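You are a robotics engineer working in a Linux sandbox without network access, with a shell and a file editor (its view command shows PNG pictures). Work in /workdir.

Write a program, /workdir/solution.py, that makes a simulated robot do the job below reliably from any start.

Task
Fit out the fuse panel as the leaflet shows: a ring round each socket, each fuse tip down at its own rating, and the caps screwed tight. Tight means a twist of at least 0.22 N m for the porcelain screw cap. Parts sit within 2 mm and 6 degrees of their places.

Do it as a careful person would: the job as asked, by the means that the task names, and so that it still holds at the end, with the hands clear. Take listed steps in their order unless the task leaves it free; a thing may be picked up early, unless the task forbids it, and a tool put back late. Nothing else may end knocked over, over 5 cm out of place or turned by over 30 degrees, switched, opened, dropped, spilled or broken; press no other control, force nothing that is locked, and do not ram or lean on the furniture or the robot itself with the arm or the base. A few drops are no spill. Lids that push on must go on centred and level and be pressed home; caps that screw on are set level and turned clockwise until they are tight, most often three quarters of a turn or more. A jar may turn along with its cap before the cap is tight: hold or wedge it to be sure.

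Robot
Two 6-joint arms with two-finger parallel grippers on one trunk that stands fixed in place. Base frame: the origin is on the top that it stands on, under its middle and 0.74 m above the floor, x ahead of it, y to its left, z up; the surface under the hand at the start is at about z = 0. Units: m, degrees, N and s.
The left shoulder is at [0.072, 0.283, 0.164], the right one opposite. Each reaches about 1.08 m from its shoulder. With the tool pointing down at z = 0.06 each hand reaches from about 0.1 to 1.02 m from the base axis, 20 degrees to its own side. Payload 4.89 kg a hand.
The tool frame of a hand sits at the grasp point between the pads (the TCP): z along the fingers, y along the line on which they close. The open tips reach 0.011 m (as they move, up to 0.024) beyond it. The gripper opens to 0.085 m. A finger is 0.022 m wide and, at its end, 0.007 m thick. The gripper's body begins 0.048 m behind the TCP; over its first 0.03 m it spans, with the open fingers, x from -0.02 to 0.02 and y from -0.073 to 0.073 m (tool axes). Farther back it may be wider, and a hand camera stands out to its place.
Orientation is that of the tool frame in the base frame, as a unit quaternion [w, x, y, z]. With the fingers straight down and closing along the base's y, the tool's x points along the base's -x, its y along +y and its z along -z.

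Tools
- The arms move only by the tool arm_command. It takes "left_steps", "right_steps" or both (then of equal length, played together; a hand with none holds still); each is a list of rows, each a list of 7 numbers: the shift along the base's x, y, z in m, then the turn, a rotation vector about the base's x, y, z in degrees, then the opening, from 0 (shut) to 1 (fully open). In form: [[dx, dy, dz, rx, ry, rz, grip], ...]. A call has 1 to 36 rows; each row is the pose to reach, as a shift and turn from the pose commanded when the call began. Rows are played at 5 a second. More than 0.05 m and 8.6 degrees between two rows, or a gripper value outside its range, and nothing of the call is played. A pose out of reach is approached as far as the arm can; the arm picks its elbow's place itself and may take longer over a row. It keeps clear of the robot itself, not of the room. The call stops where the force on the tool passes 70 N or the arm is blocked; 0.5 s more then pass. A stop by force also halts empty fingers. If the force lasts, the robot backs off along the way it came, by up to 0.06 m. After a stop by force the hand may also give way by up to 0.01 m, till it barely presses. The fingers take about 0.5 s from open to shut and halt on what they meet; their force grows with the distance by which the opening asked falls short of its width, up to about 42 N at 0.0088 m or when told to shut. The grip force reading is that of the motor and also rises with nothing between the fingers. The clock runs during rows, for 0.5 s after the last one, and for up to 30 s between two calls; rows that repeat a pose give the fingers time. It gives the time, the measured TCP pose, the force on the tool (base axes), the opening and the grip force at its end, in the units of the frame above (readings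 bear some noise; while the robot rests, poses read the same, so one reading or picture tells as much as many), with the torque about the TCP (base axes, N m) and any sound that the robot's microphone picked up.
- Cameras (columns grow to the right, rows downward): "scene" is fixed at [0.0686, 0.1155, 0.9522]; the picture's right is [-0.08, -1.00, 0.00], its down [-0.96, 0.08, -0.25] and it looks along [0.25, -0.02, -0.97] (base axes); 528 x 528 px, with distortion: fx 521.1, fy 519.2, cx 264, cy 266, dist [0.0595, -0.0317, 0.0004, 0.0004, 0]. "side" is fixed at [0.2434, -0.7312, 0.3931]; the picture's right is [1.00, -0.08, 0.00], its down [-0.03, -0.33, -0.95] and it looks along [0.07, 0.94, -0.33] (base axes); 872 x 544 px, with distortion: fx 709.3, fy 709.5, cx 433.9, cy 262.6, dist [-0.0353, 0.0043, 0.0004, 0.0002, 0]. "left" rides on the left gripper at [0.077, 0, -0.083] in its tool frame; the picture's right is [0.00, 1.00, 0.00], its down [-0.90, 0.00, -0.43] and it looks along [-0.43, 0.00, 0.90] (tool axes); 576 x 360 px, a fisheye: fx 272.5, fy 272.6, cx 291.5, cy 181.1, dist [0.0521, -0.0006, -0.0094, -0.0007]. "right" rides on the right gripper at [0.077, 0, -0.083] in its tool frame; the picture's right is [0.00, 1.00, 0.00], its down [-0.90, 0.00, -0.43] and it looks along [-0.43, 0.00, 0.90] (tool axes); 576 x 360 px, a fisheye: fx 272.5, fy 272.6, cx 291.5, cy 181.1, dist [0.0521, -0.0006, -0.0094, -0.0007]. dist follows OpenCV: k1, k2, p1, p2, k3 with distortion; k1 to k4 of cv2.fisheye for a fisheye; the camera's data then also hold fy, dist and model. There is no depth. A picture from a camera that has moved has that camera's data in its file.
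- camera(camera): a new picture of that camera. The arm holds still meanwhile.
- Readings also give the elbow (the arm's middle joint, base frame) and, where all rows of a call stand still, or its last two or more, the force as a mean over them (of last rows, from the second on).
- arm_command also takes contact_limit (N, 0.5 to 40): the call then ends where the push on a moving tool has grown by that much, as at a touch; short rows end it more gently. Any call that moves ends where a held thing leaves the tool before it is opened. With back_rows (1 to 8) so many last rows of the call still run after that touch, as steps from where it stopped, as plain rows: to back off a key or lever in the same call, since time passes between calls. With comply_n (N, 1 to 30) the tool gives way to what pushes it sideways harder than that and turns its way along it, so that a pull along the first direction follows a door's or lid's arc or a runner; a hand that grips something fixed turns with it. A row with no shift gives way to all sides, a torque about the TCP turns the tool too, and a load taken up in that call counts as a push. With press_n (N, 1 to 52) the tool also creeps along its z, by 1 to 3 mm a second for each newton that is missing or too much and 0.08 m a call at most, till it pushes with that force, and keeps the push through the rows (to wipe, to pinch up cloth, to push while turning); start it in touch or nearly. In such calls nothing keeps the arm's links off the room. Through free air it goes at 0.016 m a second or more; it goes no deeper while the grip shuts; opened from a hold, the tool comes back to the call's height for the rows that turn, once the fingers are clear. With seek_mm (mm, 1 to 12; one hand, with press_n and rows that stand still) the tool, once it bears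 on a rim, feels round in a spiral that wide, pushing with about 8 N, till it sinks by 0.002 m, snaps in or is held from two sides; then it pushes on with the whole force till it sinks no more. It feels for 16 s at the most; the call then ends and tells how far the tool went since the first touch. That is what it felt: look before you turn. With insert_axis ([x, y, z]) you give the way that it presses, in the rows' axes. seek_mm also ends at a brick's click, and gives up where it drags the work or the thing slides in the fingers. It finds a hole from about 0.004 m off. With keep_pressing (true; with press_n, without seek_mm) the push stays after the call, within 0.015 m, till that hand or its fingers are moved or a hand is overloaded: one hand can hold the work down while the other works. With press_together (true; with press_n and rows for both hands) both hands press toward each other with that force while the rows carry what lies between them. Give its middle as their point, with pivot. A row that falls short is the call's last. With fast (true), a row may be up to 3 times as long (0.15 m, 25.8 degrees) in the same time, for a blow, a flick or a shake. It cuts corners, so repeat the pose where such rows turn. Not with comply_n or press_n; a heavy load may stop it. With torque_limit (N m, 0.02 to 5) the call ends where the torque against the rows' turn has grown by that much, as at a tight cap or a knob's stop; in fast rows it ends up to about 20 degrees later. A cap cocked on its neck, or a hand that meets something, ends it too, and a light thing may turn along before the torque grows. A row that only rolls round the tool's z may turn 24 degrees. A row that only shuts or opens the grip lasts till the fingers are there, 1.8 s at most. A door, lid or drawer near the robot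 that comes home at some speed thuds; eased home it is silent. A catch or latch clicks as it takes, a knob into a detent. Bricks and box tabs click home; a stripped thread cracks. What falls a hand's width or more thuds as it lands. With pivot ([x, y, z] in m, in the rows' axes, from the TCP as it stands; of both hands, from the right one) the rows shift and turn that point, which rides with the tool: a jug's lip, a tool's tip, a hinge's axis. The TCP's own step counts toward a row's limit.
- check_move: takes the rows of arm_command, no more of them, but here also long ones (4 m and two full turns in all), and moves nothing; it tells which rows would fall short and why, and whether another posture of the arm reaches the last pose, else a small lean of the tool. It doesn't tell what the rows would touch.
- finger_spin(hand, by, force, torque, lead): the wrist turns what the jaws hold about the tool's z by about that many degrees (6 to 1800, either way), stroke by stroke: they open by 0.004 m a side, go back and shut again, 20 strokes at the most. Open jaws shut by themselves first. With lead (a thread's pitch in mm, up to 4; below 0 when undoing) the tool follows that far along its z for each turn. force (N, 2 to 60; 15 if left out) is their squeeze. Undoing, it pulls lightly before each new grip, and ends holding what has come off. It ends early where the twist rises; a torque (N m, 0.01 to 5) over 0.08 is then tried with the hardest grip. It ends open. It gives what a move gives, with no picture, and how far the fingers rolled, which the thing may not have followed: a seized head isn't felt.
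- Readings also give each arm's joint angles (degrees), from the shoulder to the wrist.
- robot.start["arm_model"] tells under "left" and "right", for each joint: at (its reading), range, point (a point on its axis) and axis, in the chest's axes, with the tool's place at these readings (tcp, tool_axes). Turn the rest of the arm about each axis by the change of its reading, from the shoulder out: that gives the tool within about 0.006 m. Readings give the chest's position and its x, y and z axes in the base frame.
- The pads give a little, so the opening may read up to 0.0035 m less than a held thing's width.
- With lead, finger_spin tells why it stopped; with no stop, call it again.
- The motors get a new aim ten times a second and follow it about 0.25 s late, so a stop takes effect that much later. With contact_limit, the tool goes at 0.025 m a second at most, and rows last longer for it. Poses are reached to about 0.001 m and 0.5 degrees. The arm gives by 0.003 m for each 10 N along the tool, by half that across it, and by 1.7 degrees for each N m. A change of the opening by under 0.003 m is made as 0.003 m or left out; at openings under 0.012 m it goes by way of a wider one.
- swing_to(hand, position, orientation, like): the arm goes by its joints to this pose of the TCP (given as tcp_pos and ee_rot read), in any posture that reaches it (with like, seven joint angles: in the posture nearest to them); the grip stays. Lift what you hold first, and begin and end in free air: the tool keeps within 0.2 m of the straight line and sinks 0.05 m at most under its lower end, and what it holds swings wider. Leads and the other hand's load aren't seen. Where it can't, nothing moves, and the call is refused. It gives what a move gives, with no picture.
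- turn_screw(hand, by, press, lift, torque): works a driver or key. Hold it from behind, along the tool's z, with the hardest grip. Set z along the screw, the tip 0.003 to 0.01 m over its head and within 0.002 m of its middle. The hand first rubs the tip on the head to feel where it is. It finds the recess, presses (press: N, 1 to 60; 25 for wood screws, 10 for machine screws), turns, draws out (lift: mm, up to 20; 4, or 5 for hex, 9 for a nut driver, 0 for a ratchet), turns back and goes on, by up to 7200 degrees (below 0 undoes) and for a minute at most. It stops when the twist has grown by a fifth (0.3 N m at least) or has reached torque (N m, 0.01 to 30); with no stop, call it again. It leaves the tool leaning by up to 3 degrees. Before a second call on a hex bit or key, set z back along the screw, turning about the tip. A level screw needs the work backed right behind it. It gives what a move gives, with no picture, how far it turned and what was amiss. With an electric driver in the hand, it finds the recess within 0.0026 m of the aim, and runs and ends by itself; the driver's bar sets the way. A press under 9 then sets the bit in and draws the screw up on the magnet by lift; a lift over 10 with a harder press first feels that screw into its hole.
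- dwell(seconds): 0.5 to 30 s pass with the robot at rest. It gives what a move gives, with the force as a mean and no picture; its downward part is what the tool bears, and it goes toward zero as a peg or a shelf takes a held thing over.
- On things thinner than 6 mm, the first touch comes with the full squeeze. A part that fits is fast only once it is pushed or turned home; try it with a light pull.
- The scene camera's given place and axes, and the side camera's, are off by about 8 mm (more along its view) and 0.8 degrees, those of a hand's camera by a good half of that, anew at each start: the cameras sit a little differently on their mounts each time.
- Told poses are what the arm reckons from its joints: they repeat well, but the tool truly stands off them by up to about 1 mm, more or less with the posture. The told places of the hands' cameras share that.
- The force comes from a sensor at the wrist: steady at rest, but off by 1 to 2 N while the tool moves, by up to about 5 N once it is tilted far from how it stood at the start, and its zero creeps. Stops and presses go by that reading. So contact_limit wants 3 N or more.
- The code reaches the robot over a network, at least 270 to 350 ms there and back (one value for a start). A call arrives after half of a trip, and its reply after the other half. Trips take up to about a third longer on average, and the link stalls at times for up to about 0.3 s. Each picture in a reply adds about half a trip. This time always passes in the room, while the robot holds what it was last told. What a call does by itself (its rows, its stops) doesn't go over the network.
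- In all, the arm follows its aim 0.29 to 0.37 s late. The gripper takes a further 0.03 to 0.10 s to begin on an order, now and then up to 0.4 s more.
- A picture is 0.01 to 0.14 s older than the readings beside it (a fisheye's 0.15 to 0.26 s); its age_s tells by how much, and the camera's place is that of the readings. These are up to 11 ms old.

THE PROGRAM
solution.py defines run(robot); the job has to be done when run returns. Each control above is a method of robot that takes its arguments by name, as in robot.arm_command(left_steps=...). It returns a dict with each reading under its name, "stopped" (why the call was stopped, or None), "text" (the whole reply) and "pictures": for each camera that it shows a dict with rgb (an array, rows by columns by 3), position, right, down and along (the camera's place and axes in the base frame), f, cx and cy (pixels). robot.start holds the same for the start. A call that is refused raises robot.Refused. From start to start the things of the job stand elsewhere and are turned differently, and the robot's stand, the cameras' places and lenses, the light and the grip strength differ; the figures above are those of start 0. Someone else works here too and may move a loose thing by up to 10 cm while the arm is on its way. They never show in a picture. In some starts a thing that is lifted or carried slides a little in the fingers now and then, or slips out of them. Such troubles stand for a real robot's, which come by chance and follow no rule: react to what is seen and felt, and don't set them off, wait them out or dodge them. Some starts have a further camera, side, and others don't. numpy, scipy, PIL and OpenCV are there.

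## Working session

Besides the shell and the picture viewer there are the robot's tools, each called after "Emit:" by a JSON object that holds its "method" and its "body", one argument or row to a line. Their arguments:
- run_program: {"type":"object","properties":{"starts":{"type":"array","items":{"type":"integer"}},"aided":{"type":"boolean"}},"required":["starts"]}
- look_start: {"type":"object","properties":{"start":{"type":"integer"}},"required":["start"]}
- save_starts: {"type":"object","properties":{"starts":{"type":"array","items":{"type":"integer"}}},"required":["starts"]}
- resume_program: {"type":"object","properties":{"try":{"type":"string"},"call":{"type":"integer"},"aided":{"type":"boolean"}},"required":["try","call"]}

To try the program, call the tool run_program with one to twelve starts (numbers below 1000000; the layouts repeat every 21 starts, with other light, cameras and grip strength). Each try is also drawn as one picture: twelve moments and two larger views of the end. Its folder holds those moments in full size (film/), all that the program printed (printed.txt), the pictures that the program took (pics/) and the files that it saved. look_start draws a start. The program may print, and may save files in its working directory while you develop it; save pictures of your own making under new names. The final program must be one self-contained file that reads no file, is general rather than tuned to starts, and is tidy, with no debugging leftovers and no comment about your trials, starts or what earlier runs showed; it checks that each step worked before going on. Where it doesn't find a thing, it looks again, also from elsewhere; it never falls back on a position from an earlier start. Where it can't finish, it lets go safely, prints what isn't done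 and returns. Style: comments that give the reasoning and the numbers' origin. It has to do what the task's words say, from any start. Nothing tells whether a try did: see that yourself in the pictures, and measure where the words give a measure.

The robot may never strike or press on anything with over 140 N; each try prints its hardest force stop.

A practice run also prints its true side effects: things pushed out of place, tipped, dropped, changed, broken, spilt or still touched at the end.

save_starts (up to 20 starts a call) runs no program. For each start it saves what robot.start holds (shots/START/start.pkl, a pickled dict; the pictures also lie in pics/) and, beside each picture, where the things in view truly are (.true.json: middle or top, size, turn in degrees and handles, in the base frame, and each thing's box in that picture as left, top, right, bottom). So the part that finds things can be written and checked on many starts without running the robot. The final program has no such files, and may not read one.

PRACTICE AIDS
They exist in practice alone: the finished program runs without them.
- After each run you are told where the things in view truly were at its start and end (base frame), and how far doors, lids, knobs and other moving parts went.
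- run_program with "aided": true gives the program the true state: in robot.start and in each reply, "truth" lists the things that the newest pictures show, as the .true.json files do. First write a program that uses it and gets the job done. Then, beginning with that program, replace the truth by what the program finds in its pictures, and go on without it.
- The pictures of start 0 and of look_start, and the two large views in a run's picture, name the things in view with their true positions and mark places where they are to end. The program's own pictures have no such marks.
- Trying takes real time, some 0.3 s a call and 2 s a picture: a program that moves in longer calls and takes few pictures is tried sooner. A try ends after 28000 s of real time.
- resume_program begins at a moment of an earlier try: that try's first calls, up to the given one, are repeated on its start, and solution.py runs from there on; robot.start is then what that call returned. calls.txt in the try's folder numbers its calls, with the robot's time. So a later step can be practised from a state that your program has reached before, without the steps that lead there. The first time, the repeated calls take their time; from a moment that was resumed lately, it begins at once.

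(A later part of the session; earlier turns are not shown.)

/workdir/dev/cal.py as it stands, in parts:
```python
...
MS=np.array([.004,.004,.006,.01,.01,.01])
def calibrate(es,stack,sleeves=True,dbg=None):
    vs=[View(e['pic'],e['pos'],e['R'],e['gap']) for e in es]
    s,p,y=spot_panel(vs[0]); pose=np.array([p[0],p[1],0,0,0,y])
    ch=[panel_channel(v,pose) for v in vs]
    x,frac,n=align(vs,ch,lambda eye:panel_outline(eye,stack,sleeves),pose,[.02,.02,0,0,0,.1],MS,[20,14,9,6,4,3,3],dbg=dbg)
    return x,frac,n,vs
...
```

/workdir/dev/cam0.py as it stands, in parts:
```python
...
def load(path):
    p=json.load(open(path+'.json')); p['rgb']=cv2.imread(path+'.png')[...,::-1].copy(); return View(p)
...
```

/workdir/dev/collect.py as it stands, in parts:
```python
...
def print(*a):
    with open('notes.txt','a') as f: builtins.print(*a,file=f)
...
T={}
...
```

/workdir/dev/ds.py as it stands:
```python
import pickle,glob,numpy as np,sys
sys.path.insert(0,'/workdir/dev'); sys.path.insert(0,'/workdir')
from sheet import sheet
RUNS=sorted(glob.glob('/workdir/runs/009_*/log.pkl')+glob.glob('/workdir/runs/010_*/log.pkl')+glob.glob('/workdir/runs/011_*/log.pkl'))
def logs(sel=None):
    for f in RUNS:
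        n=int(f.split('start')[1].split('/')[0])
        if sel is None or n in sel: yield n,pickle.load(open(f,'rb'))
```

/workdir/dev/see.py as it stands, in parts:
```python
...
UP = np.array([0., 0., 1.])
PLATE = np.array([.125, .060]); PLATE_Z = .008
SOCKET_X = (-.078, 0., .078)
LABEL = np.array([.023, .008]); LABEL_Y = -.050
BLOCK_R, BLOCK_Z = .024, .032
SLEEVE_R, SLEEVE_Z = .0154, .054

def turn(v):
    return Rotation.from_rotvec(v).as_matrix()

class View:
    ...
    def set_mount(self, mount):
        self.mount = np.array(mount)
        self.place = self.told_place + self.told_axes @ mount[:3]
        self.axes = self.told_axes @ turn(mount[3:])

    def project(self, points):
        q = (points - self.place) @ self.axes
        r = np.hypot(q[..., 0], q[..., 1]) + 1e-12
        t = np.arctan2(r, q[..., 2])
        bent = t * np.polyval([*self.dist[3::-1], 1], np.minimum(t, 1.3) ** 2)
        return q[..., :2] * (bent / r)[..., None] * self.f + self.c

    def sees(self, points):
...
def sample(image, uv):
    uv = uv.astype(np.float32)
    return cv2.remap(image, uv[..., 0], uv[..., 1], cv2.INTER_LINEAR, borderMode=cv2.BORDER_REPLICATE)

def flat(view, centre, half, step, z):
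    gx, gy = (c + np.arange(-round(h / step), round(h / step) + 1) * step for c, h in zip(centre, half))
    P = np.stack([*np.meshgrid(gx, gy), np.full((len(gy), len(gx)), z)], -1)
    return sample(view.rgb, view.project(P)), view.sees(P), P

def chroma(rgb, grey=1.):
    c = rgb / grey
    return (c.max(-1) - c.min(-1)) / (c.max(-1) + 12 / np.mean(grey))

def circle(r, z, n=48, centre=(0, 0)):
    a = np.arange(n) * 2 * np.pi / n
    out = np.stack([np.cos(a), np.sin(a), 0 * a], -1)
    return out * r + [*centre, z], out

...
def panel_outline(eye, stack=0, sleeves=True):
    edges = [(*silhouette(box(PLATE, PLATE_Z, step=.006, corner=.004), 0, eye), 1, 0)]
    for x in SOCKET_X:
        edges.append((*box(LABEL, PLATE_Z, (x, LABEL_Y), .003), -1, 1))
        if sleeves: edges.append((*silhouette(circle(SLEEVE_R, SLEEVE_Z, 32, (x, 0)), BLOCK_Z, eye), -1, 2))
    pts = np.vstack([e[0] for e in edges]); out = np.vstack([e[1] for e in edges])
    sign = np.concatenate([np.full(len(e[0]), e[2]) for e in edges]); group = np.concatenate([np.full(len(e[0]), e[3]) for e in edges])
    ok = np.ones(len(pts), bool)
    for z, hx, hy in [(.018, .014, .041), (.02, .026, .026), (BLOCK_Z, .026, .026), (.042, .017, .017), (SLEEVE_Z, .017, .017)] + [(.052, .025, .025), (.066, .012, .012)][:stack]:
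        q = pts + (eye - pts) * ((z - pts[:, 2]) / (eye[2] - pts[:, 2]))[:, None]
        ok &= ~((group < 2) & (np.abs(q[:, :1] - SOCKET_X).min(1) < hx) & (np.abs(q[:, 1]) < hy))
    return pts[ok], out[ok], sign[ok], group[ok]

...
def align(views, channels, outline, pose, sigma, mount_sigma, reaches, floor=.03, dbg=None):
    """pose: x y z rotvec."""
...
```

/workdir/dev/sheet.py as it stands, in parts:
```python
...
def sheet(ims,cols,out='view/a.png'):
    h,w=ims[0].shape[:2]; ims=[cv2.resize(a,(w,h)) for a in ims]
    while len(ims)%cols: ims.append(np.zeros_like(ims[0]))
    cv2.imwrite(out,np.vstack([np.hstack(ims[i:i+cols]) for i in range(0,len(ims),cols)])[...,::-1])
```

```bash
cd /workdir && cat > dev/draw.py <<'E'
import cv2,numpy as np
def draw(d,k=2,crop=None):
    view,uv,normal,off,good,group,pts=d
    im=cv2.resize(view.rgb.clip(0,255).astype(np.uint8),None,fx=k,fy=k,interpolation=cv2.INTER_CUBIC)
    for p,nn,o,g in zip(uv,normal,off,good):
        a=(p+.5)*k-.5; b=(p+nn*o+.5)*k-.5
        cv2.circle(im,tuple(int(v*16) for v in a),16,(0,255,0) if g and abs(o)<.7 else (255,0,255),-1,cv2.LINE_AA,4)
    if crop:
        c=((uv.min(0)+uv.max(0))/2*k).astype(int); im=np.pad(im,((crop,crop),(crop,crop),(0,0)))[c[1]:c[1]+2*crop,c[0]:c[0]+2*crop]
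    return im
E
cat > /tmp/a.py <<'E'
import sys; sys.path.insert(0,'dev')
from cal import *
from draw import draw
for n,L in logs([47]):
    dbg=[]; calibrate(L[:4],0,dbg=dbg); sheet([draw(d) for d in dbg],2)
# residual statistics by edge
S={}
for n,L in logs():
    dbg=[]; x,*_=calibrate(L[:4],0,dbg=dbg)
    for view,uv,normal,off,good,group,pts in dbg[1:]:
        mm=np.linalg.norm(pts@turn(x[3:6]).T+x[:3]-view.place,axis=1)/272*1000
        for p,o,g,gr,m in zip(pts,off,good,group,mm):
            if not g or abs(o)>2: continue
            if gr==0: key=('plate','x' if abs(abs(p[0])-.125)<1e-6 else 'y',round(p[2],3))
            elif gr==1:
                u=p[0]-SOCKET_X[np.abs(p[0]-np.array(SOCKET_X)).argmin()]
                key=('label',round(p[0]-u,3),('x%+d'%np.sign(u)) if abs(abs(u)-.023)<1e-6 else 'y%.3f'%p[1])
            else: key=('sleeve',round(p[2],3))
            S.setdefault(key,[]).append((o,x[12+gr],m))
for k in sorted(S):
    a=np.array(S[k]); print(k,len(a),'res px %.2f sd %.2f  total mm %.2f'%(np.median(a[:,0]),a[:,0].std(),np.median((a[:,0]+a[:,1])*a[:,2])))
E
python /tmp/a.py
```

```text
('label', np.float64(-0.078), 'x+1') 661 res px -0.65 sd 0.45  total mm -0.22
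('label', np.float64(-0.078), 'x-1') 519 res px 0.75 sd 0.35  total mm 1.02
('label', np.float64(-0.078), 'y-0.042') 1229 res px -0.10 sd 0.37  total mm 0.23
('label', np.float64(-0.078), 'y-0.058') 1798 res px -0.06 sd 0.51  total mm 0.28
('label', np.float64(0.0), 'x+1') 663 res px -0.12 sd 0.55  total mm 0.24
('label', np.float64(0.0), 'x-1') 655 res px 0.06 sd 0.49  total mm 0.42
('label', np.float64(0.0), 'y-0.042') 1206 res px -0.06 sd 0.41  total mm 0.24
('label', np.float64(0.0), 'y-0.058') 1995 res px -0.03 sd 0.28  total mm 0.27
('label', np.float64(0.078), 'x+1') 552 res px 0.96 sd 0.37  total mm 1.27
('label', np.float64(0.078), 'x-1') 663 res px 0.06 sd 0.48  total mm 0.36
('label', np.float64(0.078), 'y-0.042') 1179 res px 0.32 sd 0.38  total mm 0.57
('label', np.float64(0.078), 'y-0.058') 1811 res px 0.07 sd 0.81  total mm 0.35
('plate', 'x', np.float64(0.008)) 3399 res px 0.00 sd 0.33  total mm -0.40
('plate', 'y', np.float64(0.0)) 2533 res px -0.03 sd 0.53  total mm -0.41
('plate', 'y', np.float64(0.008)) 6689 res px 0.08 sd 0.56  total mm -0.30
('sleeve', np.float64(0.032)) 5199 res px 0.14 sd 0.47  total mm 0.22
('sleeve', np.float64(0.054)) 5584 res px -0.11 sd 0.77  total mm 0.03
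```

View /workdir/view/a.png

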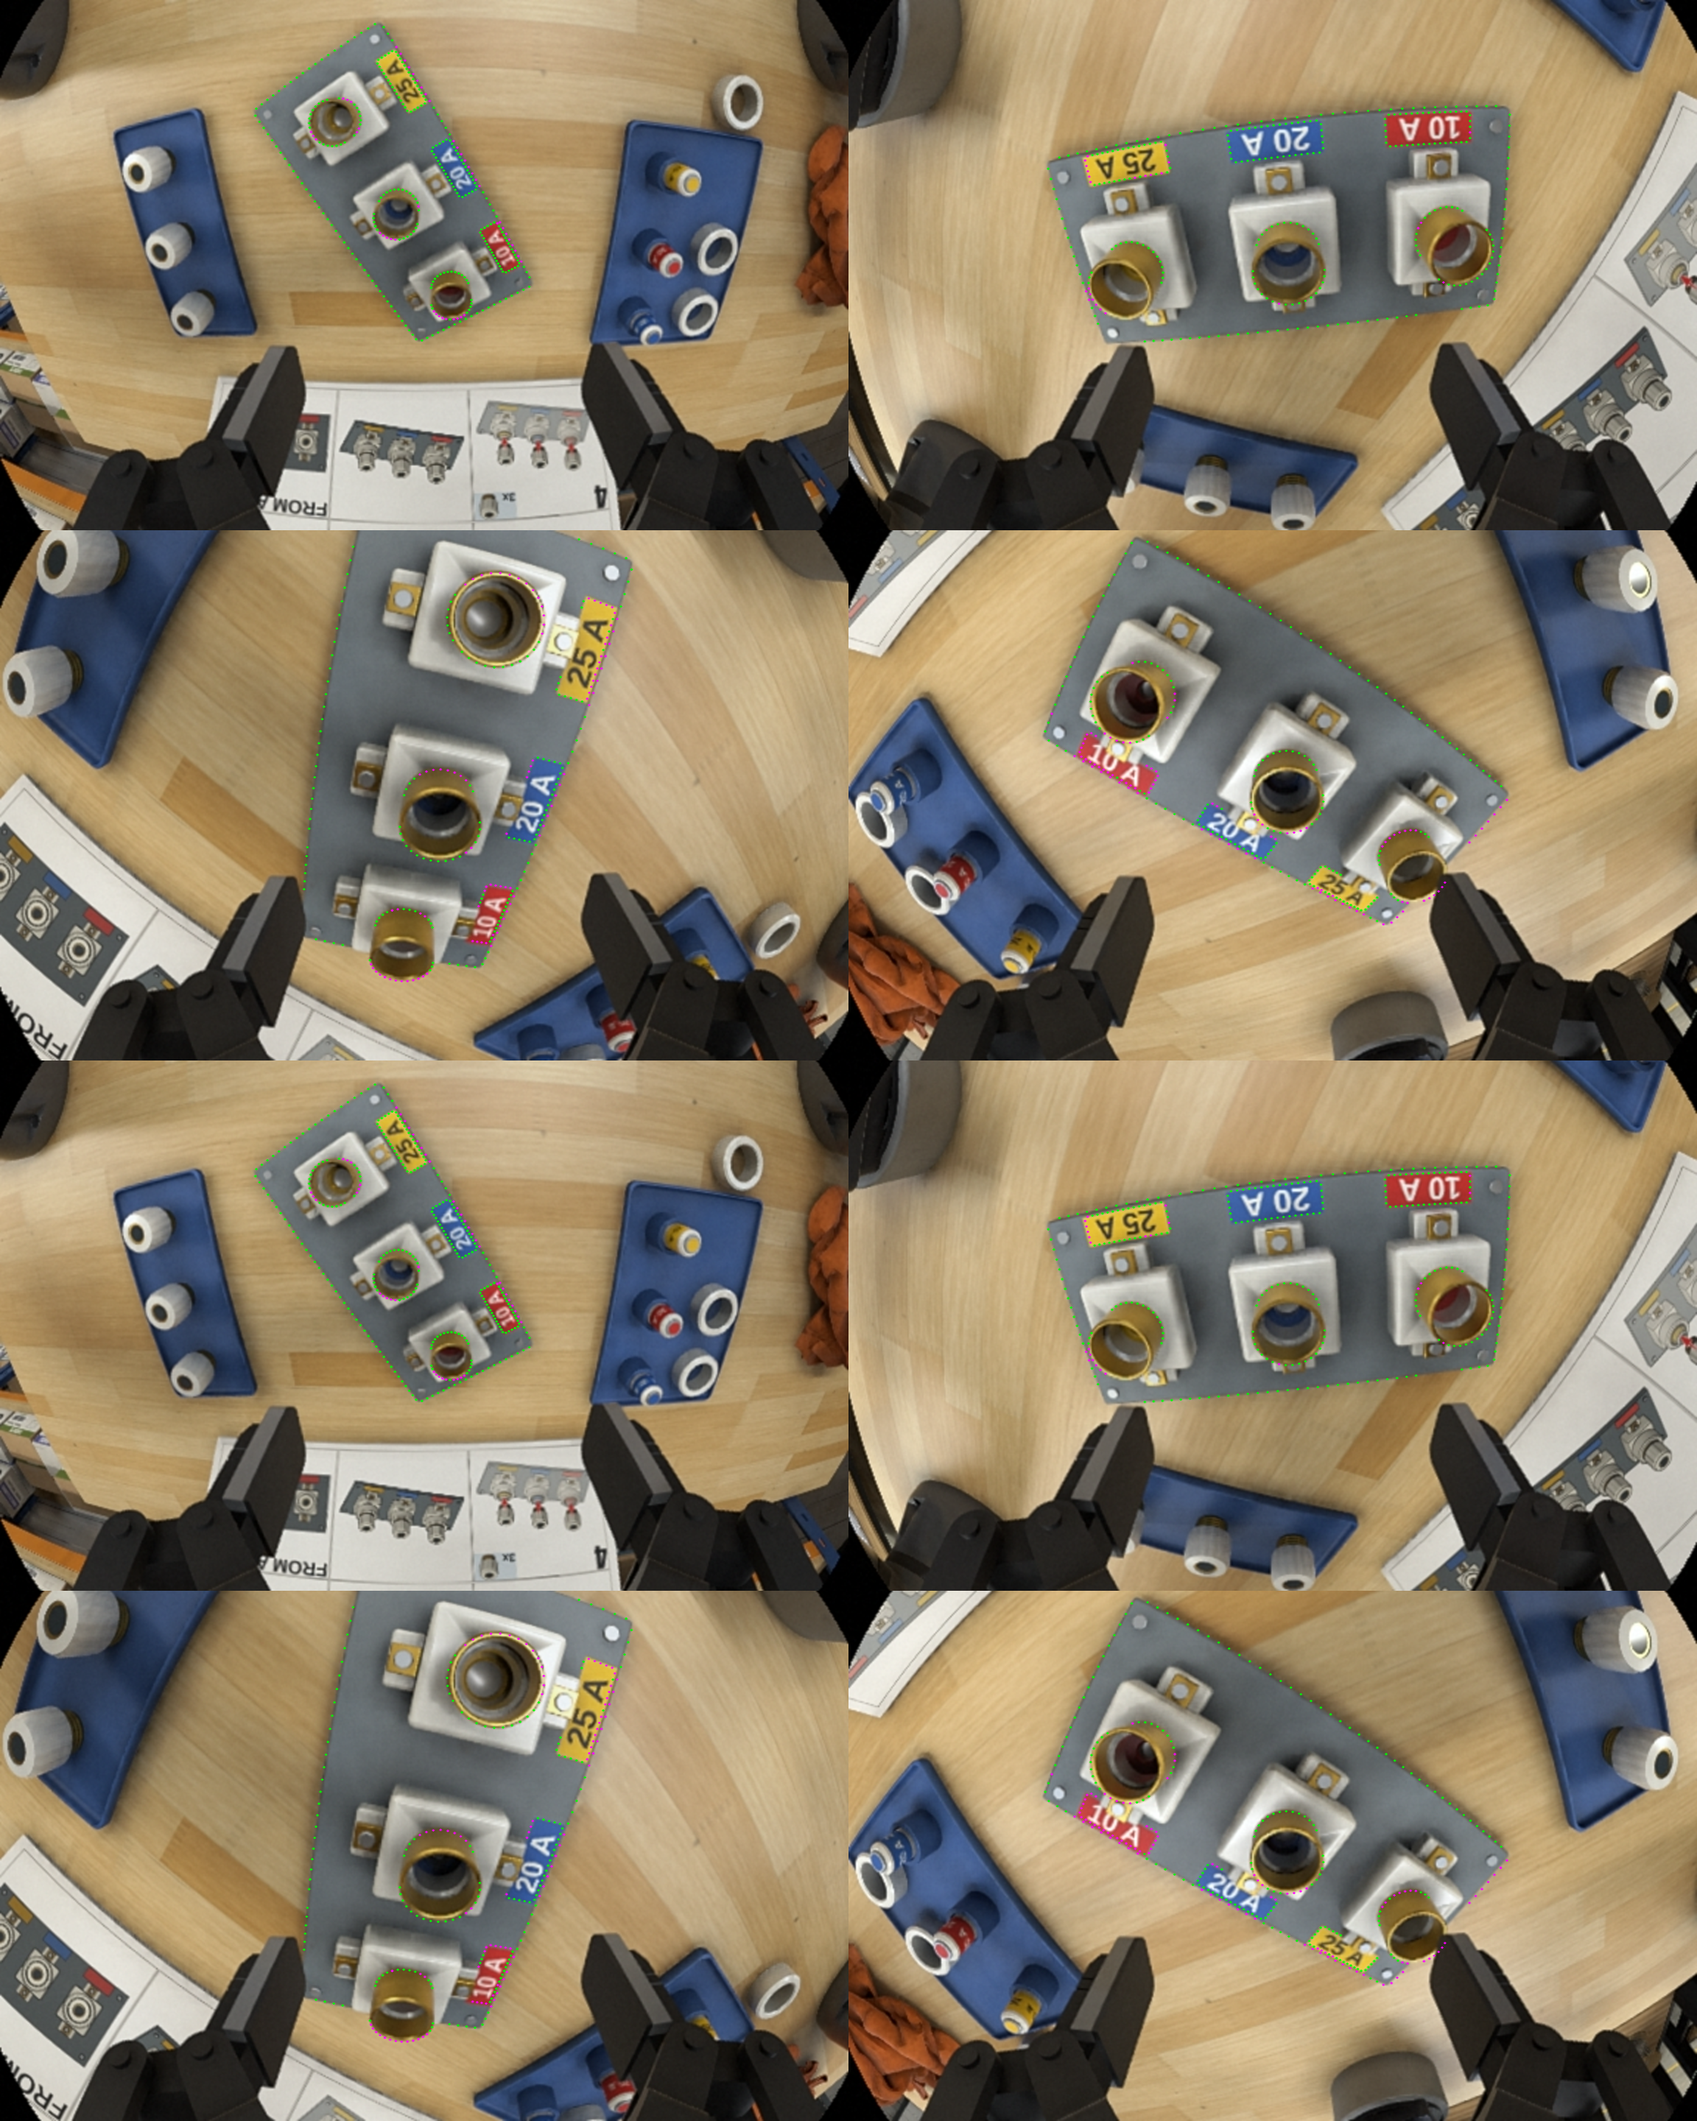

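```bash
cd /workdir && cat > /tmp/a.py <<'E'
import sys; sys.path.insert(0,'dev')
from cal import *
import see
D=[]
for n,L in logs():
  for side in ('right','left'):
    es=[e for e in L if e['side']==side][:4]
    dbg=[]; x,*_=calibrate(es,0 if side=='right' else 2,side=='right',dbg=dbg); D.append((n,side,x,dbg[-4:]))
names=['plate hx','plate z','label z','label dx','label y','label hx','sock dx','sleeve z','block z','sock y','plate hy','label x0','sleeve r']
def geo(g,pts,group):
    p=pts.copy(); k=np.round(pts[:,0]/.078).clip(-1,1); a=group==0; b=group==1; c=group==2
    p[a,0]*=1+g[0]/.125; p[a&(pts[:,2]>.004),2]+=g[1]; p[a,1]*=1+g[10]/.06
    p[b,2]+=g[2]; p[b,0]+=k[b]*g[3]+(pts[b,0]-k[b]*.078)/.023*g[5]+g[11]; p[b,1]+=g[4]
    p[c,0]+=k[c]*g[6]+(pts[c,0]-k[c]*.078)/.0154*g[12]; p[c,1]+=g[9]+pts[c,1]/.0154*g[12]; p[c&(pts[:,2]>.04),2]+=g[7]; p[c&(pts[:,2]<.04),2]+=g[8]
    return p
G=len(names)
def res(z,d):
    g=z[:G]; x=z[G:G+16]; out=[]
    for i,(view,uv,normal,off,good,group,pts) in enumerate(d[3]):
        view.set_mount(x[6:12]); dv=z[G+16+6*i:G+22+6*i]
        W=geo(g,pts,group)@turn(x[3:6]).T+x[:3]; W=(W-view.tcp)@turn(dv[3:]).T+view.tcp+dv[:3]
        r=((view.project(W)-uv)*normal).sum(1)+x[12+group]-off-d[2][12+group]
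        out.append(r[good&(np.abs(off)<2)])
    return np.concatenate(out)
for vs in ((.0004,.002),(.00005,.0002)):
  pr=np.concatenate([[.02,.02,.0005,0,0,.1],MS,[.7]*4,([vs[0]]*3+[vs[1]]*3)*4])
  g=np.zeros(G); Z=[np.concatenate([d[2],np.zeros(24)]) for d in D]
  for it in range(4):
    HG=np.eye(G)/.002**2; bG=-g/.002**2; keep=[]
    for d,z in zip(D,Z):
        zz=np.concatenate([g,z]); r=res(zz,d); fr=np.flatnonzero(pr); idx=np.concatenate([np.arange(G),G+fr])
        J=np.stack([(res(zz+np.eye(len(zz))[k]*1e-5,d)-r)/1e-5 for k in idx],1); w=4/(1+(r/.5)**2)**2
        H=J.T@(J*w[:,None]); b=-J.T@(w*r); z0=np.zeros_like(z); z0[:6]=d[2][:6]
        H[G:,G:]+=np.diag(pr[fr]**-2.); b[G:]-=(z-z0)[fr]/pr[fr]**2
        Hi=np.linalg.inv(H[G:,G:]); HG+=H[:G,:G]-H[:G,G:]@Hi@H[G:,:G]; bG+=b[:G]-H[:G,G:]@Hi@b[G:]; keep.append((Hi,H[G:,:G],b[G:],np.median(np.abs(r))))
    dg=np.linalg.solve(HG,bG); g+=dg
    for z,(Hi,B,b,_) in zip(Z,keep): z[fr]+=Hi@(b-B@dg)
  print('med res',np.mean([k[3] for k in keep])); print({n:round(float(v*1000),2) for n,v in zip(names,g)})
  Z=np.array(Z); np.set_printoptions(precision=2,suppress=True,linewidth=160)
  print('bias',Z[:,12:15].mean(0),'mount mean',Z[:,6:9].mean(0)*1000,np.degrees(Z[:,9:12].mean(0)),'z',Z[:,2].mean()*1000,Z[:,2].std()*1000)
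  for s in (0,1):
    dv=Z[s::2,16:].reshape(-1,4,6)*np.array([1000]*3+[57.3]*3); print('mean\n',dv.mean(0),'\nsd\n',dv.std(0))
E
python /tmp/a.py
```

```text
med res 0.18411886495976357
{'plate hx': -0.49, 'plate z': -2.63, 'label z': -1.56, 'label dx': -0.26, 'label y': 0.41, 'label hx': 0.02, 'sock dx': -0.3, 'sleeve z': -3.41, 'block z': -3.38, 'sock y': 0.07, 'plate hy': -0.17, 'label x0': -0.16, 'sleeve r': 0.62}
bias [-0.57  0.23 -0.38] mount mean [ 0.28 -1.83  5.26] [-0.1   0.12  0.03] z 0.045428918913140694 0.04346290197998585
mean
 [[ 0.04  0.01 -0.07  0.04  0.05  0.02]
 [-0.08  0.01  0.    0.02  0.02  0.05]
 [ 0.02  0.03 -0.    0.01 -0.01 -0.04]
 [ 0.02 -0.06  0.1   0.06  0.03 -0.03]] 
sd
 [[0.11 0.14 0.2  0.04 0.04 0.03]
 [0.1  0.08 0.24 0.05 0.06 0.03]
 [0.12 0.13 0.16 0.05 0.05 0.02]
 [0.07 0.09 0.2  0.06 0.07 0.03]]
mean
 [[ 0.06 -0.14 -0.06 -0.04  0.03  0.02]
 [-0.06  0.01  0.03  0.02  0.01 -0.06]
 [ 0.04  0.11 -0.02  0.03 -0.    0.05]
 [-0.04  0.02  0.08 -0.    0.02 -0.01]] 
sd
 [[0.11 0.11 0.16 0.03 0.02 0.03]
 [0.07 0.08 0.26 0.03 0.03 0.03]
 [0.07 0.13 0.3  0.03 0.03 0.02]
 [0.06 0.06 0.16 0.03 0.03 0.04]]
med res 0.2174550062461122
{'plate hx': -0.55, 'plate z': -2.82, 'label z': -1.68, 'label dx': -0.28, 'label y': 0.41, 'label hx': 0.02, 'sock dx': -0.28, 'sleeve z': -3.64, 'block z': -3.48, 'sock y': 0.07, 'plate hy': -0.2, 'label x0': -0.15, 'sleeve r': 0.62}
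bias [-0.51  0.23 -0.37] mount mean [ 0.07 -1.95  5.42] [-0.11  0.17 -0.  ] z 0.044862415320129044 0.04548893004395827
mean
 [[-0.01  0.01 -0.01  0.    0.    0.  ]
 [-0.01 -0.   -0.   -0.    0.    0.  ]
 [ 0.01 -0.   -0.   -0.   -0.   -0.  ]
 [-0.   -0.01  0.01  0.    0.   -0.  ]] 
sd
 [[0.01 0.03 0.01 0.01 0.   0.  ]
 [0.03 0.03 0.02 0.   0.   0.  ]
 [0.03 0.04 0.02 0.   0.   0.  ]
 [0.03 0.02 0.02 0.   0.   0.  ]]
mean
 [[ 0.   -0.02 -0.   -0.   -0.    0.  ]
 [-0.   -0.    0.    0.    0.   -0.  ]
 [ 0.01  0.02 -0.01  0.   -0.    0.  ]
 [-0.01  0.    0.01 -0.    0.   -0.  ]] 
sd
 [[0.01 0.01 0.   0.   0.   0.  ]
 [0.01 0.01 0.02 0.   0.   0.  ]
 [0.01 0.02 0.02 0.   0.   0.  ]
 [0.01 0.01 0.01 0.   0.   0.  ]]
```

```bash
cd /workdir && sed -i 's/PLATE_Z = .008$/PLATE_Z = .009; PLATE_FOOT = .0035; LABEL_Z = .010/; s/LABEL_Y = -.050/LABEL_Y = -.0498/; s/SLEEVE_R, SLEEVE_Z = .0154/SLEEVE_R, SLEEVE_Z = .0158/; s/corner=.004), 0, eye)/corner=.004), PLATE_FOOT, eye)/; s/box(LABEL, PLATE_Z/box(LABEL, LABEL_Z/' dev/see.py && python dev/cal.py | awk 'NR<=14' && cat > /tmp/a.py <<'E'
import sys; sys.path.insert(0,'dev')
from cal import *
C=pickle.load(open('dev/cal.pkl','rb'))
print(np.mean([x[6:12] for x in C.values()],0)*1000,np.std([x[6:12] for x in C.values()],0)*1000)
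ims=[]
for n,L in logs([47,51,10]):
    for tag,name,h in (('pre porcelain ring','porcelain ring',.01),('over porcelain ring','porcelain ring',.01),('pre twenty-five amp fuse','twenty-five amp fuse',.025),('over ten amp fuse','ten amp fuse',.025),('pre porcelain screw cap','porcelain screw cap',.021),('over porcelain screw cap','porcelain screw cap',.021)):
        e=[e for e in L if e['tag']==tag][-1]; v=View(e['pic'],e['pos'],e['R'],e['gap'],C[n,e['side']][6:12])
        t=min([t for t in e['truth'] if t['name']==name],key=lambda t:np.linalg.norm(t['centre']-e['pos']))
        c=np.array(t['centre'])+[0,0,h]; uv=v.project(c); w=int(272*(.034 if 'fuse' not in name else .024)/np.linalg.norm(c-v.place))
        ims.append(cv2.resize(cv2.getRectSubPix(e['pic']['rgb'],(2*w,2*w),(float(uv[0]),float(uv[1]-w*.2))),(300,300),interpolation=cv2.INTER_CUBIC))
sheet(ims,6)
E
python /tmp/a.py
```

```text
20 r 0.78 929 [0.2 1.1] 0.1 [5.7 1.7 4. ] [ 0.33  0.48 -0.04] [-0.64  0.31 -0.52] | [-0.  -0.1 -0.  -0.  -0.3] [-0.01 -0.01  0.17]
20 l 0.65 732 [ 1.9 -1.1] 0.1 [ 0.1 -1.4 -2.8] [-0.5  -0.14 -0.13] [-0.78  0.2   0.57] | [ 0.  -0.1  0.   0.3 -0.3] [ 0.07  0.01 -0.05]
1 r 0.83 973 [0.6 1.2] -0.0 [ 0.1 -6.3  7.8] [-0.03  0.74  0.43] [-0.57  0.28 -0.37] | [-0.  -0.1 -0.1  0.1 -0.2] [0.03 0.01 0.02]
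1 l 0.68 742 [ 0.2 -0.6] 0.1 [-0.3  4.9  3. ] [ 0.04  0.19 -0.02] [-0.61  0.26  0.61] | [0.  0.1 0.  0.1 0.1] [ 0.03  0.   -0.01]
10 r 0.81 908 [ 0.9 -1.3] 0.5 [ 0.6  1.8 -1. ] [-0.08  0.12 -0.35] [-0.69  0.34 -0.53] | [ 0.1 -0.  -0.1 -0.1 -0.1] [-0.02  0.    0.12]
10 l 0.68 763 [-1.6 -0.3] 1.1 [1.6 0.9 0. ] [-0.2   0.59 -0.72] [-0.6   0.33  0.64] | [ 0.1 -0.  -0.1  0.  -0.2] [0.   0.01 0.1 ]
13 r 0.81 949 [-1.2  0.6] -0.3 [1.2 4.1 3.2] [ 0.04 -0.59  0.03] [-0.56  0.26 -0.44] | [-0.1 -0.   0.1  0.1 -0.2] [ 0.03 -0.01 -0.04]
13 l 0.6 690 [0.5 0.8] 0.2 [ 0.2 -5.8  3.9] [0.01 0.4  0.03] [-0.6   0.31 -1.07] | [-0.  0.  0.  0. -0.] [ 0.01 -0.   -0.06]
15 r 0.76 876 [ 1.7 -0.4] 0.1 [ 2.  -2.9 13.5] [-0.58 -0.33  0.01] [-0.38  0.29 -0.52] | [-0.1 -0.1  0.1  0.5 -0.2] [ 0.12  0.03 -0.11]
15 l 0.65 754 [-0.3 -0.7] 0.3 [-3.7 -1.8 -8.8] [0.18 0.05 0.36] [-0.56  0.25  0.41] | [ 0.1 -0.  -0.5  0.4 -0. ] [ 0.09  0.12 -0.06]
2 r 0.86 1050 [0.6 1.3] 0.0 [-2.6 -3.3 -7.4] [-0.5   0.05  0.35] [-0.69  0.3  -0.51] | [-0.   0.1 -0.1 -0.2  0. ] [-0.03  0.03 -0.02]
2 l 0.75 892 [-0.6 -0.4] 0.2 [0.2 1.9 2.2] [ 0.1   0.68 -0.14] [-0.84  0.31  0.58] | [ 0.  -0.  -0.   0.2  0. ] [0.04 0.   0.  ]
8 r 0.85 935 [ 1.  -0.4] -0.4 [-5.4  1.7  3.7] [-0.66  0.43  0.54] [-0.42  0.3  -0.26] | [-0.  -0.1 -0.1  0.  -0.2] [-0.01  0.02 -0.04]
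8 l 0.66 710 [-0.9 -1.6] -0.6 [ 0.8 -4.  11.7] [-0.03  0.17  0.13] [-0.55  0.25  0.62] | [ 0.  -0.1  0.5  0.1 -0.1] [ 0.02 -0.14  0.13]
[ 0.06165761 -0.33887986  1.38714909 -1.97931578  2.93215529  0.48319177] [2.73063387 3.27081989 5.64091275 4.87729556 6.16838599 4.68796268]
```

View /workdir/view/a.png

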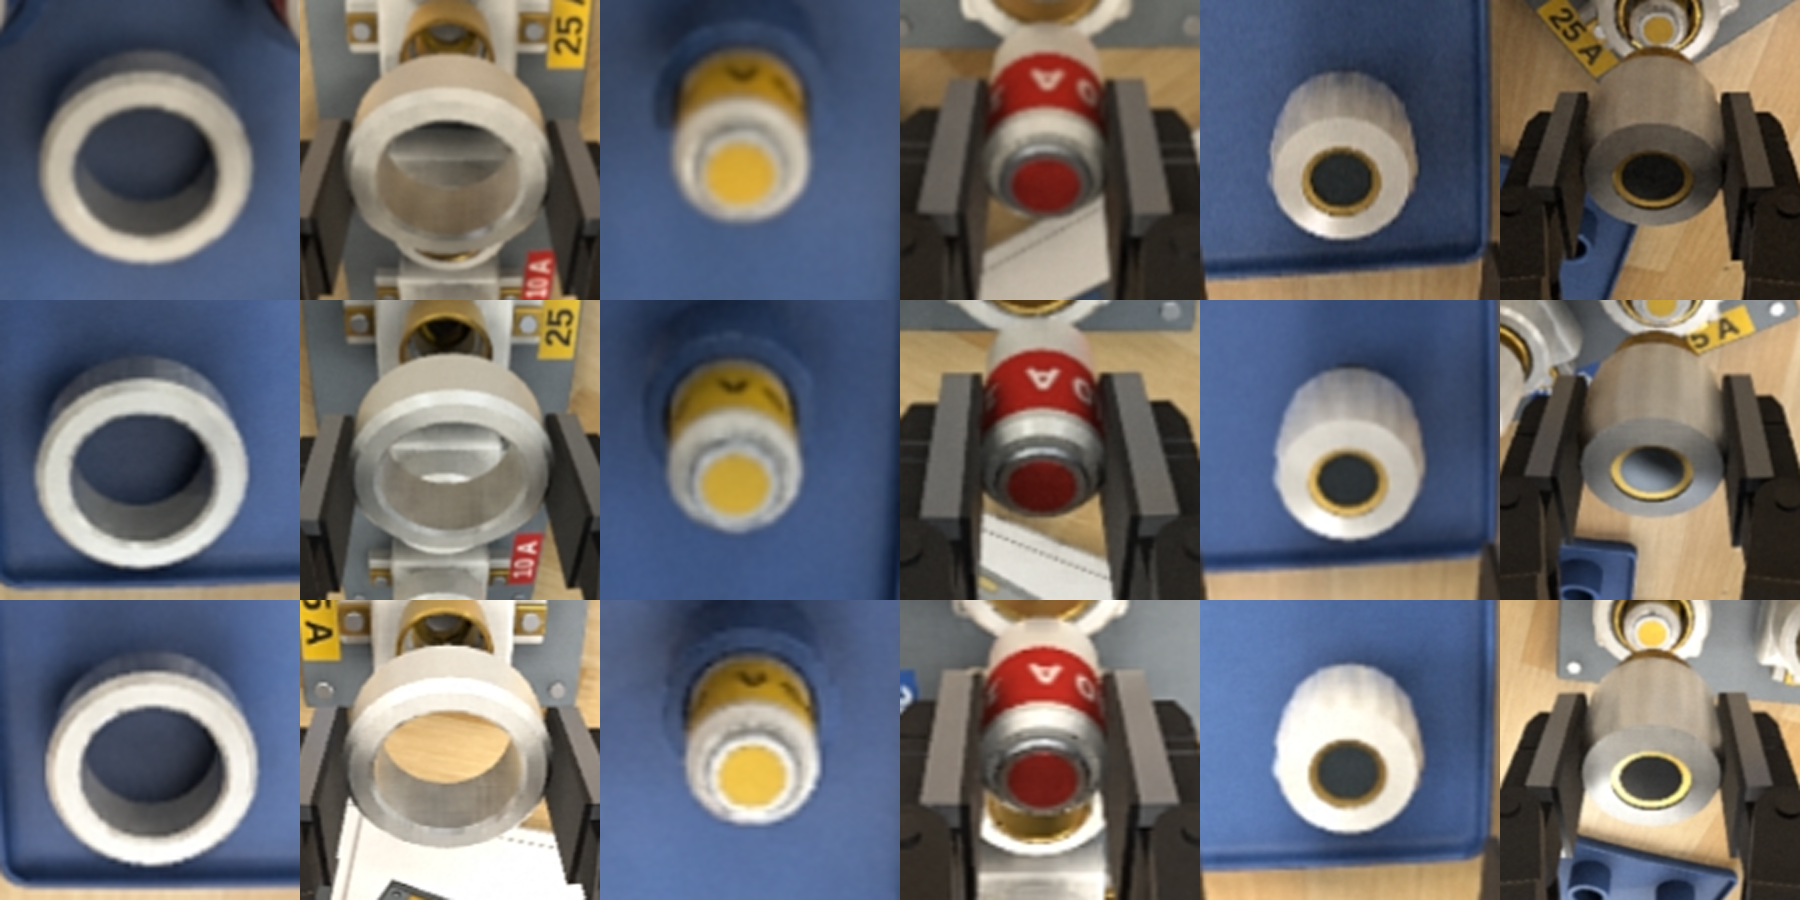

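```bash
cd /workdir && cat > /tmp/a.py <<'E'
import sys; sys.path.insert(0,'dev')
from cal import *
C=pickle.load(open('dev/cal.pkl','rb'))
def med(v,c,r): 
    return np.median(sample(v.rgb,v.project(circle(r,0)[0]+c)[None])[0],0).round().astype(int)
for n,L in logs():
    s=''
    for e in (L[4],L[5]):
        v=View(e['pic'],e['pos'],e['R'],e['gap'],C[n,e['side']][6:12])
        t=min([t for t in e['truth'] if t['name']=='porcelain ring'],key=lambda t:t['centre'][0]); c=np.array(t['centre'])+[0,0,.01]
        s+=' ring %s out %s'%(med(v,c,.02),med(v,c,.034))
    e=L[4]; v=View(e['pic'],e['pos'],e['R'],e['gap'],C[n,e['side']][6:12])
    for t in e['truth']:
        if 'amp' in t['name']: s+=' %s'%med(v,np.array(t['centre'])+[0,0,.025],.002)
    s+=' tray %s'%med(v,np.array([.275,.225,.004]),.005)
    print(n,s)
E
python /tmp/a.py
```

```text
20  ring [255 249 225] out [177 136  91] ring [220 205 184] out [149 114  75] [183  51  41] [ 58  89 147] [254 211  63] tray [ 86 104 142]
1  ring [219 212 192] out [158 128  88] ring [198 189 169] out [153 123  77] [160  42  33] [ 44  72 120] [216 175  47] tray [ 65  84 117]
10  ring [199 189 170] out [136 107  70] ring [177 168 151] out [120  92  59] [147  45  37] [ 55  78 121] [226 181  61] tray [ 70  88 121]
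13  ring [255 255 252] out [216 184 141] ring [197 192 175] out [165 136  90] [204  59  48] [ 63 104 171] [255 227  77] tray [ 88 112 156]
15  ring [255 254 251] out [198 169 134] ring [172 165 156] out [145 118  84] [163  48  41] [ 55  81 131] [234 188  62] tray [ 72  92 133]
2  ring [216 213 212] out [157 137 109] ring [153 152 151] out [123 103  79] [138  39  35] [ 43  69 127] [209 169  56] tray [ 62  80 124]
8  ring [229 241 229] out [147 129  92] ring [182 192 184] out [110  97  69] [173  52  43] [ 51  92 157] [240 223  86] tray [ 82 113 162]
45  ring [185 168 155] out [120  89  58] ring [162 149 138] out [111  81  54] [160  41  34] [ 45  74 129] [205 155  43] tray [ 65  78 113]
46  ring [205 193 181] out [52 64 90] ring [173 164 153] out [38 49 70] [154  38  32] [ 45  72 127] [211 166  49] tray [ 63  77 110]
47  ring [204 200 186] out [162 136  97] ring [183 181 170] out [140 114  77] [152  45  39] [ 46  77 130] [216 181  68] tray [ 66  88 131]
48  ring [255 241 219] out [211 168 123] ring [199 182 169] out [170 128  87] [187  52  44] [ 58  86 143] [253 198  59] tray [ 84  98 139]
49  ring [242 237 225] out [192 169 128] ring [170 169 160] out [151 128  89] [156  47  40] [ 48  77 131] [237 196  68] tray [ 76  97 137]
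51  ring [255 255 251] out [181 152 113] ring [238 232 221] out [154 124  89] [224  63  54] [ 68 114 194] [255 228  83] tray [ 98 123 175]
53  ring [215 210 199] out [169 145 112] ring [186 179 167] out [151 121  83] [142  40  34] [ 44  71 123] [200 160  53] tray [ 61  79 115]
54  ring [245 247 236] out [211 184 139] ring [202 197 181] out [165 136  93] [178  56  46] [ 58  91 147] [244 211  82] tray [ 83 105 147]
56  ring [241 242 236] out [181 158 123] ring [181 177 165] out [157 131  90] [156  45  38] [ 46  77 135] [224 183  57] tray [ 67  87 127]
58  ring [206 200 188] out [141 113  81] ring [157 152 144] out [110  91  78] [159  46  40] [ 47  81 138] [235 190  67] tray [ 72  92 132]
59  ring [228 223 218] out [175 151 122] ring [173 167 161] out [141 114  83] [135  37  32] [ 43  67 118] [203 163  56] tray [ 59  76 112]
60  ring [226 211 194] out [154 117  80] ring [181 167 156] out [125  95  63] [192  55  46] [ 70  96 148] [254 214  87] tray [ 91 109 152]
```

```bash
cd /workdir && cat > dev/parts.py <<'E'
from see import *
HUES={'red':(1,-.5,-.5),'blue':(-.7,-.1,.8),'yellow':(.55,.3,-.85)}
def pale(rgb):
    return np.log(np.maximum(2*rgb.min(-1)-rgb.max(-1),0)+40)
def bright(rgb): return np.log(rgb.mean(-1)+20)
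def hue(rgb):
    r,g,b=rgb
    return 'blue' if b>max(r,g) else 'red' if g-b<.35*(r-b) else 'yellow'
def around(image,r,step,n=12):
    h,w=image.shape
    return np.stack([cv2.warpAffine(image,np.float32([[1,0,r/step*np.cos(a)],[0,1,r/step*np.sin(a)]]),(w,h),borderMode=cv2.BORDER_REPLICATE) for a in np.arange(n)*2*np.pi/n])
def low(s,k=4): return np.sort(s,0)[:k].mean(0)
def ring_score(rgb,step):
    p=pale(rgb); top=around(p,.020,step)
    return np.minimum(low(top-around(p,.0135,step),6),low(top-around(p,.0275,step),6))
def fuse_score(rgb,step):
    c=chroma(rgb)
    return low(around(c,.0025,step)-around(c,.008,step))
def cap_score(rgb,step):
    p=pale(rgb); top=around(p,.012,step)
    return np.minimum(low(top-np.minimum(around(p,.004,step),around(p,.0078,step))),low(top-around(p,.021,step),6)*2)
KINDS=dict(ring=(.020,ring_score),fuse=(.050,fuse_score),cap=(.042,cap_score))
def peaks(view,kind,centre,half,floor,step=.0015):
    h,f=KINDS[kind]
    rgb,ok,P=flat(view,centre,half,step,h+.003)
    s=f(cv2.GaussianBlur(rgb,(0,0),.5),step)*ok
    m=(s==cv2.dilate(s,np.ones((15,15))))&(s>floor)
    return sorted(zip(s[m],P[m]),key=lambda a:-a[0])
def kind_of(name): return 'ring' if 'ring' in name else 'fuse' if 'amp' in name else 'cap' if 'screw cap' in name else None
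E
cat > /tmp/a.py <<'E'
import sys; sys.path.insert(0,'dev')
from cal import *
from parts import *
C=pickle.load(open('dev/cal.pkl','rb'))
TP={k:[] for k in KINDS}; FP={k:[] for k in KINDS}
for n,L in logs():
    for i,e in enumerate(L):
        if not(e['tag']=='survey' or e['tag'].startswith('pre') and i%3==0): continue
        v=View(e['pic'],e['pos'],e['R'],e['gap'],C[n,e['side']][6:12]); x=C[n,e['side']]
        for k in KINDS:
            ps=peaks(v,k,v.place[:2]+e['R'][:2,0]*-.05,[(v.place[2]-.03)*1.]*2,.05)
            ps=[(s,p) for s,p in ps if (np.abs(((p-x[:3])@turn(x[3:6]))[:2])>PLATE).any()]
            T=[np.array(t['centre'])+[0,0,KINDS[k][0]/2] for t in e['truth'] if kind_of(t['name'])==k]
            for t in T:
                ang=np.degrees(np.arctan2(np.linalg.norm((t-v.place)[:2]),v.place[2]-t[2]))
                if ang<45 and (np.abs(((t-x[:3])@turn(x[3:6]))[:2])>PLATE).any() and v.sees(circle(.02,0)[0]+t).all():
                    TP[k].append((max([float(s) for s,p in ps if np.linalg.norm((p-t)[:2])<.008],default=0),n,i,round(ang)))
            for s,p in ps:
                if all(np.linalg.norm((p-t)[:2])>.015 for t in T): FP[k].append((round(float(s),2),n,i,*np.round(p[:2],2).tolist()))
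for k in KINDS:
    a=sorted(TP[k]); print(k,len(a),np.round(np.percentile([t[0] for t in a],[5,25,50,90]),2),[(round(t[0],2),*t[1:]) for t in a[:8]])
    a=sorted(FP[k])[::-1]; print('  FP',len(a),a[:14])
E
time python /tmp/a.py
```

```text
ring 100 [0.56 0.66 0.74 0.92] [(0, 10, 15, 22), (0.22, 46, 0, 44), (0.41, 1, 0, 43), (0.52, 51, 12, 45), (0.55, 10, 0, 44), (0.56, 53, 4, 36), (0.56, 10, 4, 27), (0.56, 10, 4, 35)]
  FP 40 [(0.7, 10, 15, 0.37, 0.25), (0.22, 1, 4, 0.39, 0.17), (0.18, 45, 4, 0.39, 0.17), (0.16, 13, 4, 0.39, 0.17), (0.15, 54, 4, 0.39, 0.17), (0.15, 51, 4, 0.4, 0.17), (0.15, 15, 4, 0.4, 0.17), (0.14, 58, 4, 0.4, 0.17), (0.14, 53, 4, 0.39, 0.17), (0.13, 59, 4, 0.39, 0.17), (0.13, 48, 4, 0.39, 0.17), (0.13, 47, 4, 0.4, 0.17), (0.12, 56, 39, 0.21, -0.26), (0.11, 20, 39, 0.21, -0.27)]
fuse 156 [0.35 0.44 0.48 0.57] [(0.27, 48, 15, 4), (0.29, 60, 27, 27), (0.31, 20, 15, 3), (0.32, 45, 15, 6), (0.33, 10, 15, 2), (0.33, 51, 27, 26), (0.35, 48, 4, 35), (0.35, 10, 4, 35)]
  FP 1371 [(0.33, 46, 30, 0.3, 0.1), (0.3, 59, 4, 0.31, 0.1), (0.3, 51, 27, 0.51, 0.18), (0.3, 51, 27, 0.5, 0.11), (0.3, 47, 4, 0.31, 0.08), (0.3, 46, 4, 0.3, 0.1), (0.29, 60, 27, 0.52, 0.19), (0.29, 59, 4, 0.29, 0.08), (0.29, 58, 4, 0.28, 0.1), (0.29, 46, 4, 0.34, 0.11), (0.28, 60, 21, 0.25, 0.18), (0.28, 60, 4, 0.28, 0.11), (0.28, 59, 15, 0.5, 0.16), (0.28, 59, 4, 0.26, 0.06)]
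cap 163 [0.84 0.91 0.97 1.09] [(0.66, 48, 0, 43), (0.73, 48, 0, 42), (0.74, 48, 35, 42), (0.81, 48, 35, 44), (0.82, 59, 35, 40), (0.83, 59, 39, 34), (0.83, 13, 35, 44), (0.84, 53, 0, 40)]
  FP 411 [(0.85, 60, 4, 0.31, 0.19), (0.77, 20, 4, 0.24, 0.2), (0.75, 20, 0, 0.31, 0.2), (0.73, 20, 4, 0.31, 0.2), (0.7, 48, 4, 0.24, 0.2), (0.65, 13, 4, 0.24, 0.2), (0.61, 48, 0, 0.31, 0.2), (0.6, 46, 4, 0.31, 0.19), (0.6, 13, 0, 0.24, 0.18), (0.6, 10, 4, 0.32, 0.19), (0.59, 53, 4, 0.39, 0.2), (0.59, 20, 0, 0.24, 0.2), (0.58, 13, 4, 0.31, 0.2), (0.58, 13, 0, 0.39, 0.2)]
real	0m25.039s
user	0m26.845s
sys	0m1.735s
```

```bash
cd /workdir && cat >> dev/parts.py <<'E'
def edges(*es):
    pts=np.vstack([e[0] for e in es]); out=np.vstack([e[1] for e in es])
    return pts,out,np.concatenate([np.full(len(e[0]),e[2]) for e in es]),np.concatenate([np.full(len(e[0]),e[3]) for e in es])
def inward(c): return c[0],-c[1]
TOPS=dict(ring=edges((*circle(.0232,-.0003),-1,0),(*inward(circle(.0167,0)),-1,0)),
          fuse=edges((*circle(.0055,0,32),-1,0)),
          cap=edges((*circle(.00875,0,32),-1,0),(*inward(circle(.007,0,32)),-1,0)))
def channel(view,kind):
    rgb=cv2.GaussianBlur(view.rgb,(0,0),.6)
    return pale(rgb)*.3 if kind=='ring' else chroma(rgb)
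def refine(view,kind,p,zs=0,dbg=None,reaches=(4,2.5,2,2)):
    return align([view],[channel(view,kind)],lambda eye:TOPS[kind],np.array([*p,0,0,0]),[.005,.005,zs,0,0,0],np.zeros(6),reaches,dbg=dbg)
E
cat > /tmp/a.py <<'E'
import sys; sys.path.insert(0,'dev')
from cal import *
from parts import *
np.set_printoptions(precision=2,suppress=True,linewidth=170)
C=pickle.load(open('dev/cal.pkl','rb'))
R={}
for n,L in logs():
    for i,e in enumerate(L):
        if not e['tag'].startswith('pre'): continue
        v=View(e['pic'],e['pos'],e['R'],e['gap'],C[n,e['side']][6:12]); k=kind_of(e['tag'])
        t=min([t for t in e['truth'] if t['name']==e['tag'][4:]],key=lambda t:np.linalg.norm((t['centre']-e['pos'])[:2]))
        c=np.array(t['centre'])+[0,0,KINDS[k][0]/2]
        if np.linalg.norm((c-e['pos'])[:2])>.01 or L[i+1]['tag'][:4]!='grip': continue
        x,fr,m=refine(v,k,c); x2,fr2,m=refine(v,k,x[:3],.01)
        if fr<.5: print('low',n,i,k,fr); continue
        R.setdefault(k+('b' if c[2]<.022 else ''),[]).append([*((x[:3]-c)@e['R']*1000)[:2],fr,x[12],(x2[2]-c[2])*1000,x2[12]])
for k,a in R.items(): a=np.array(a); print(k,len(a),'mean',a.mean(0),'sd',a.std(0),'min',a.min(0),'max',a.max(0))
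E
time python /tmp/a.py
```

```text
ringb 19 mean [ 0.33 -0.15  0.91  0.87  0.83  0.84] sd [0.92 1.15 0.03 0.1  0.36 0.11] min [-1.1  -2.51  0.82  0.66  0.04  0.59] max [2.26 1.72 0.97 1.05 1.57 1.03]
ring 39 mean [ 0.07 -0.13  0.78  1.2   1.58  1.21] sd [0.93 1.02 0.09 0.18 0.51 0.1 ] min [-1.52 -1.84  0.65  0.75  0.59  0.99] max [1.66 1.59 0.96 1.81 2.8  1.43]
fuse 57 mean [-0.53 -0.26  1.   -0.47 -2.08 -0.36] sd [0.96 1.05 0.   0.13 0.51 0.1 ] min [-1.94 -2.37  1.   -0.78 -3.19 -0.63] max [ 1.49  1.63  1.   -0.23 -1.12 -0.18]
cap 60 mean [-0.26 -0.16  0.68  0.02 -5.57  0.49] sd [0.86 1.03 0.03 0.11 1.14 0.17] min [-2.04 -1.96  0.58 -0.33 -8.83 -0.05] max [ 1.31  2.49  0.77  0.25 -3.92  0.82]
real	0m11.413s
user	0m11.105s
sys	0m0.376s
```

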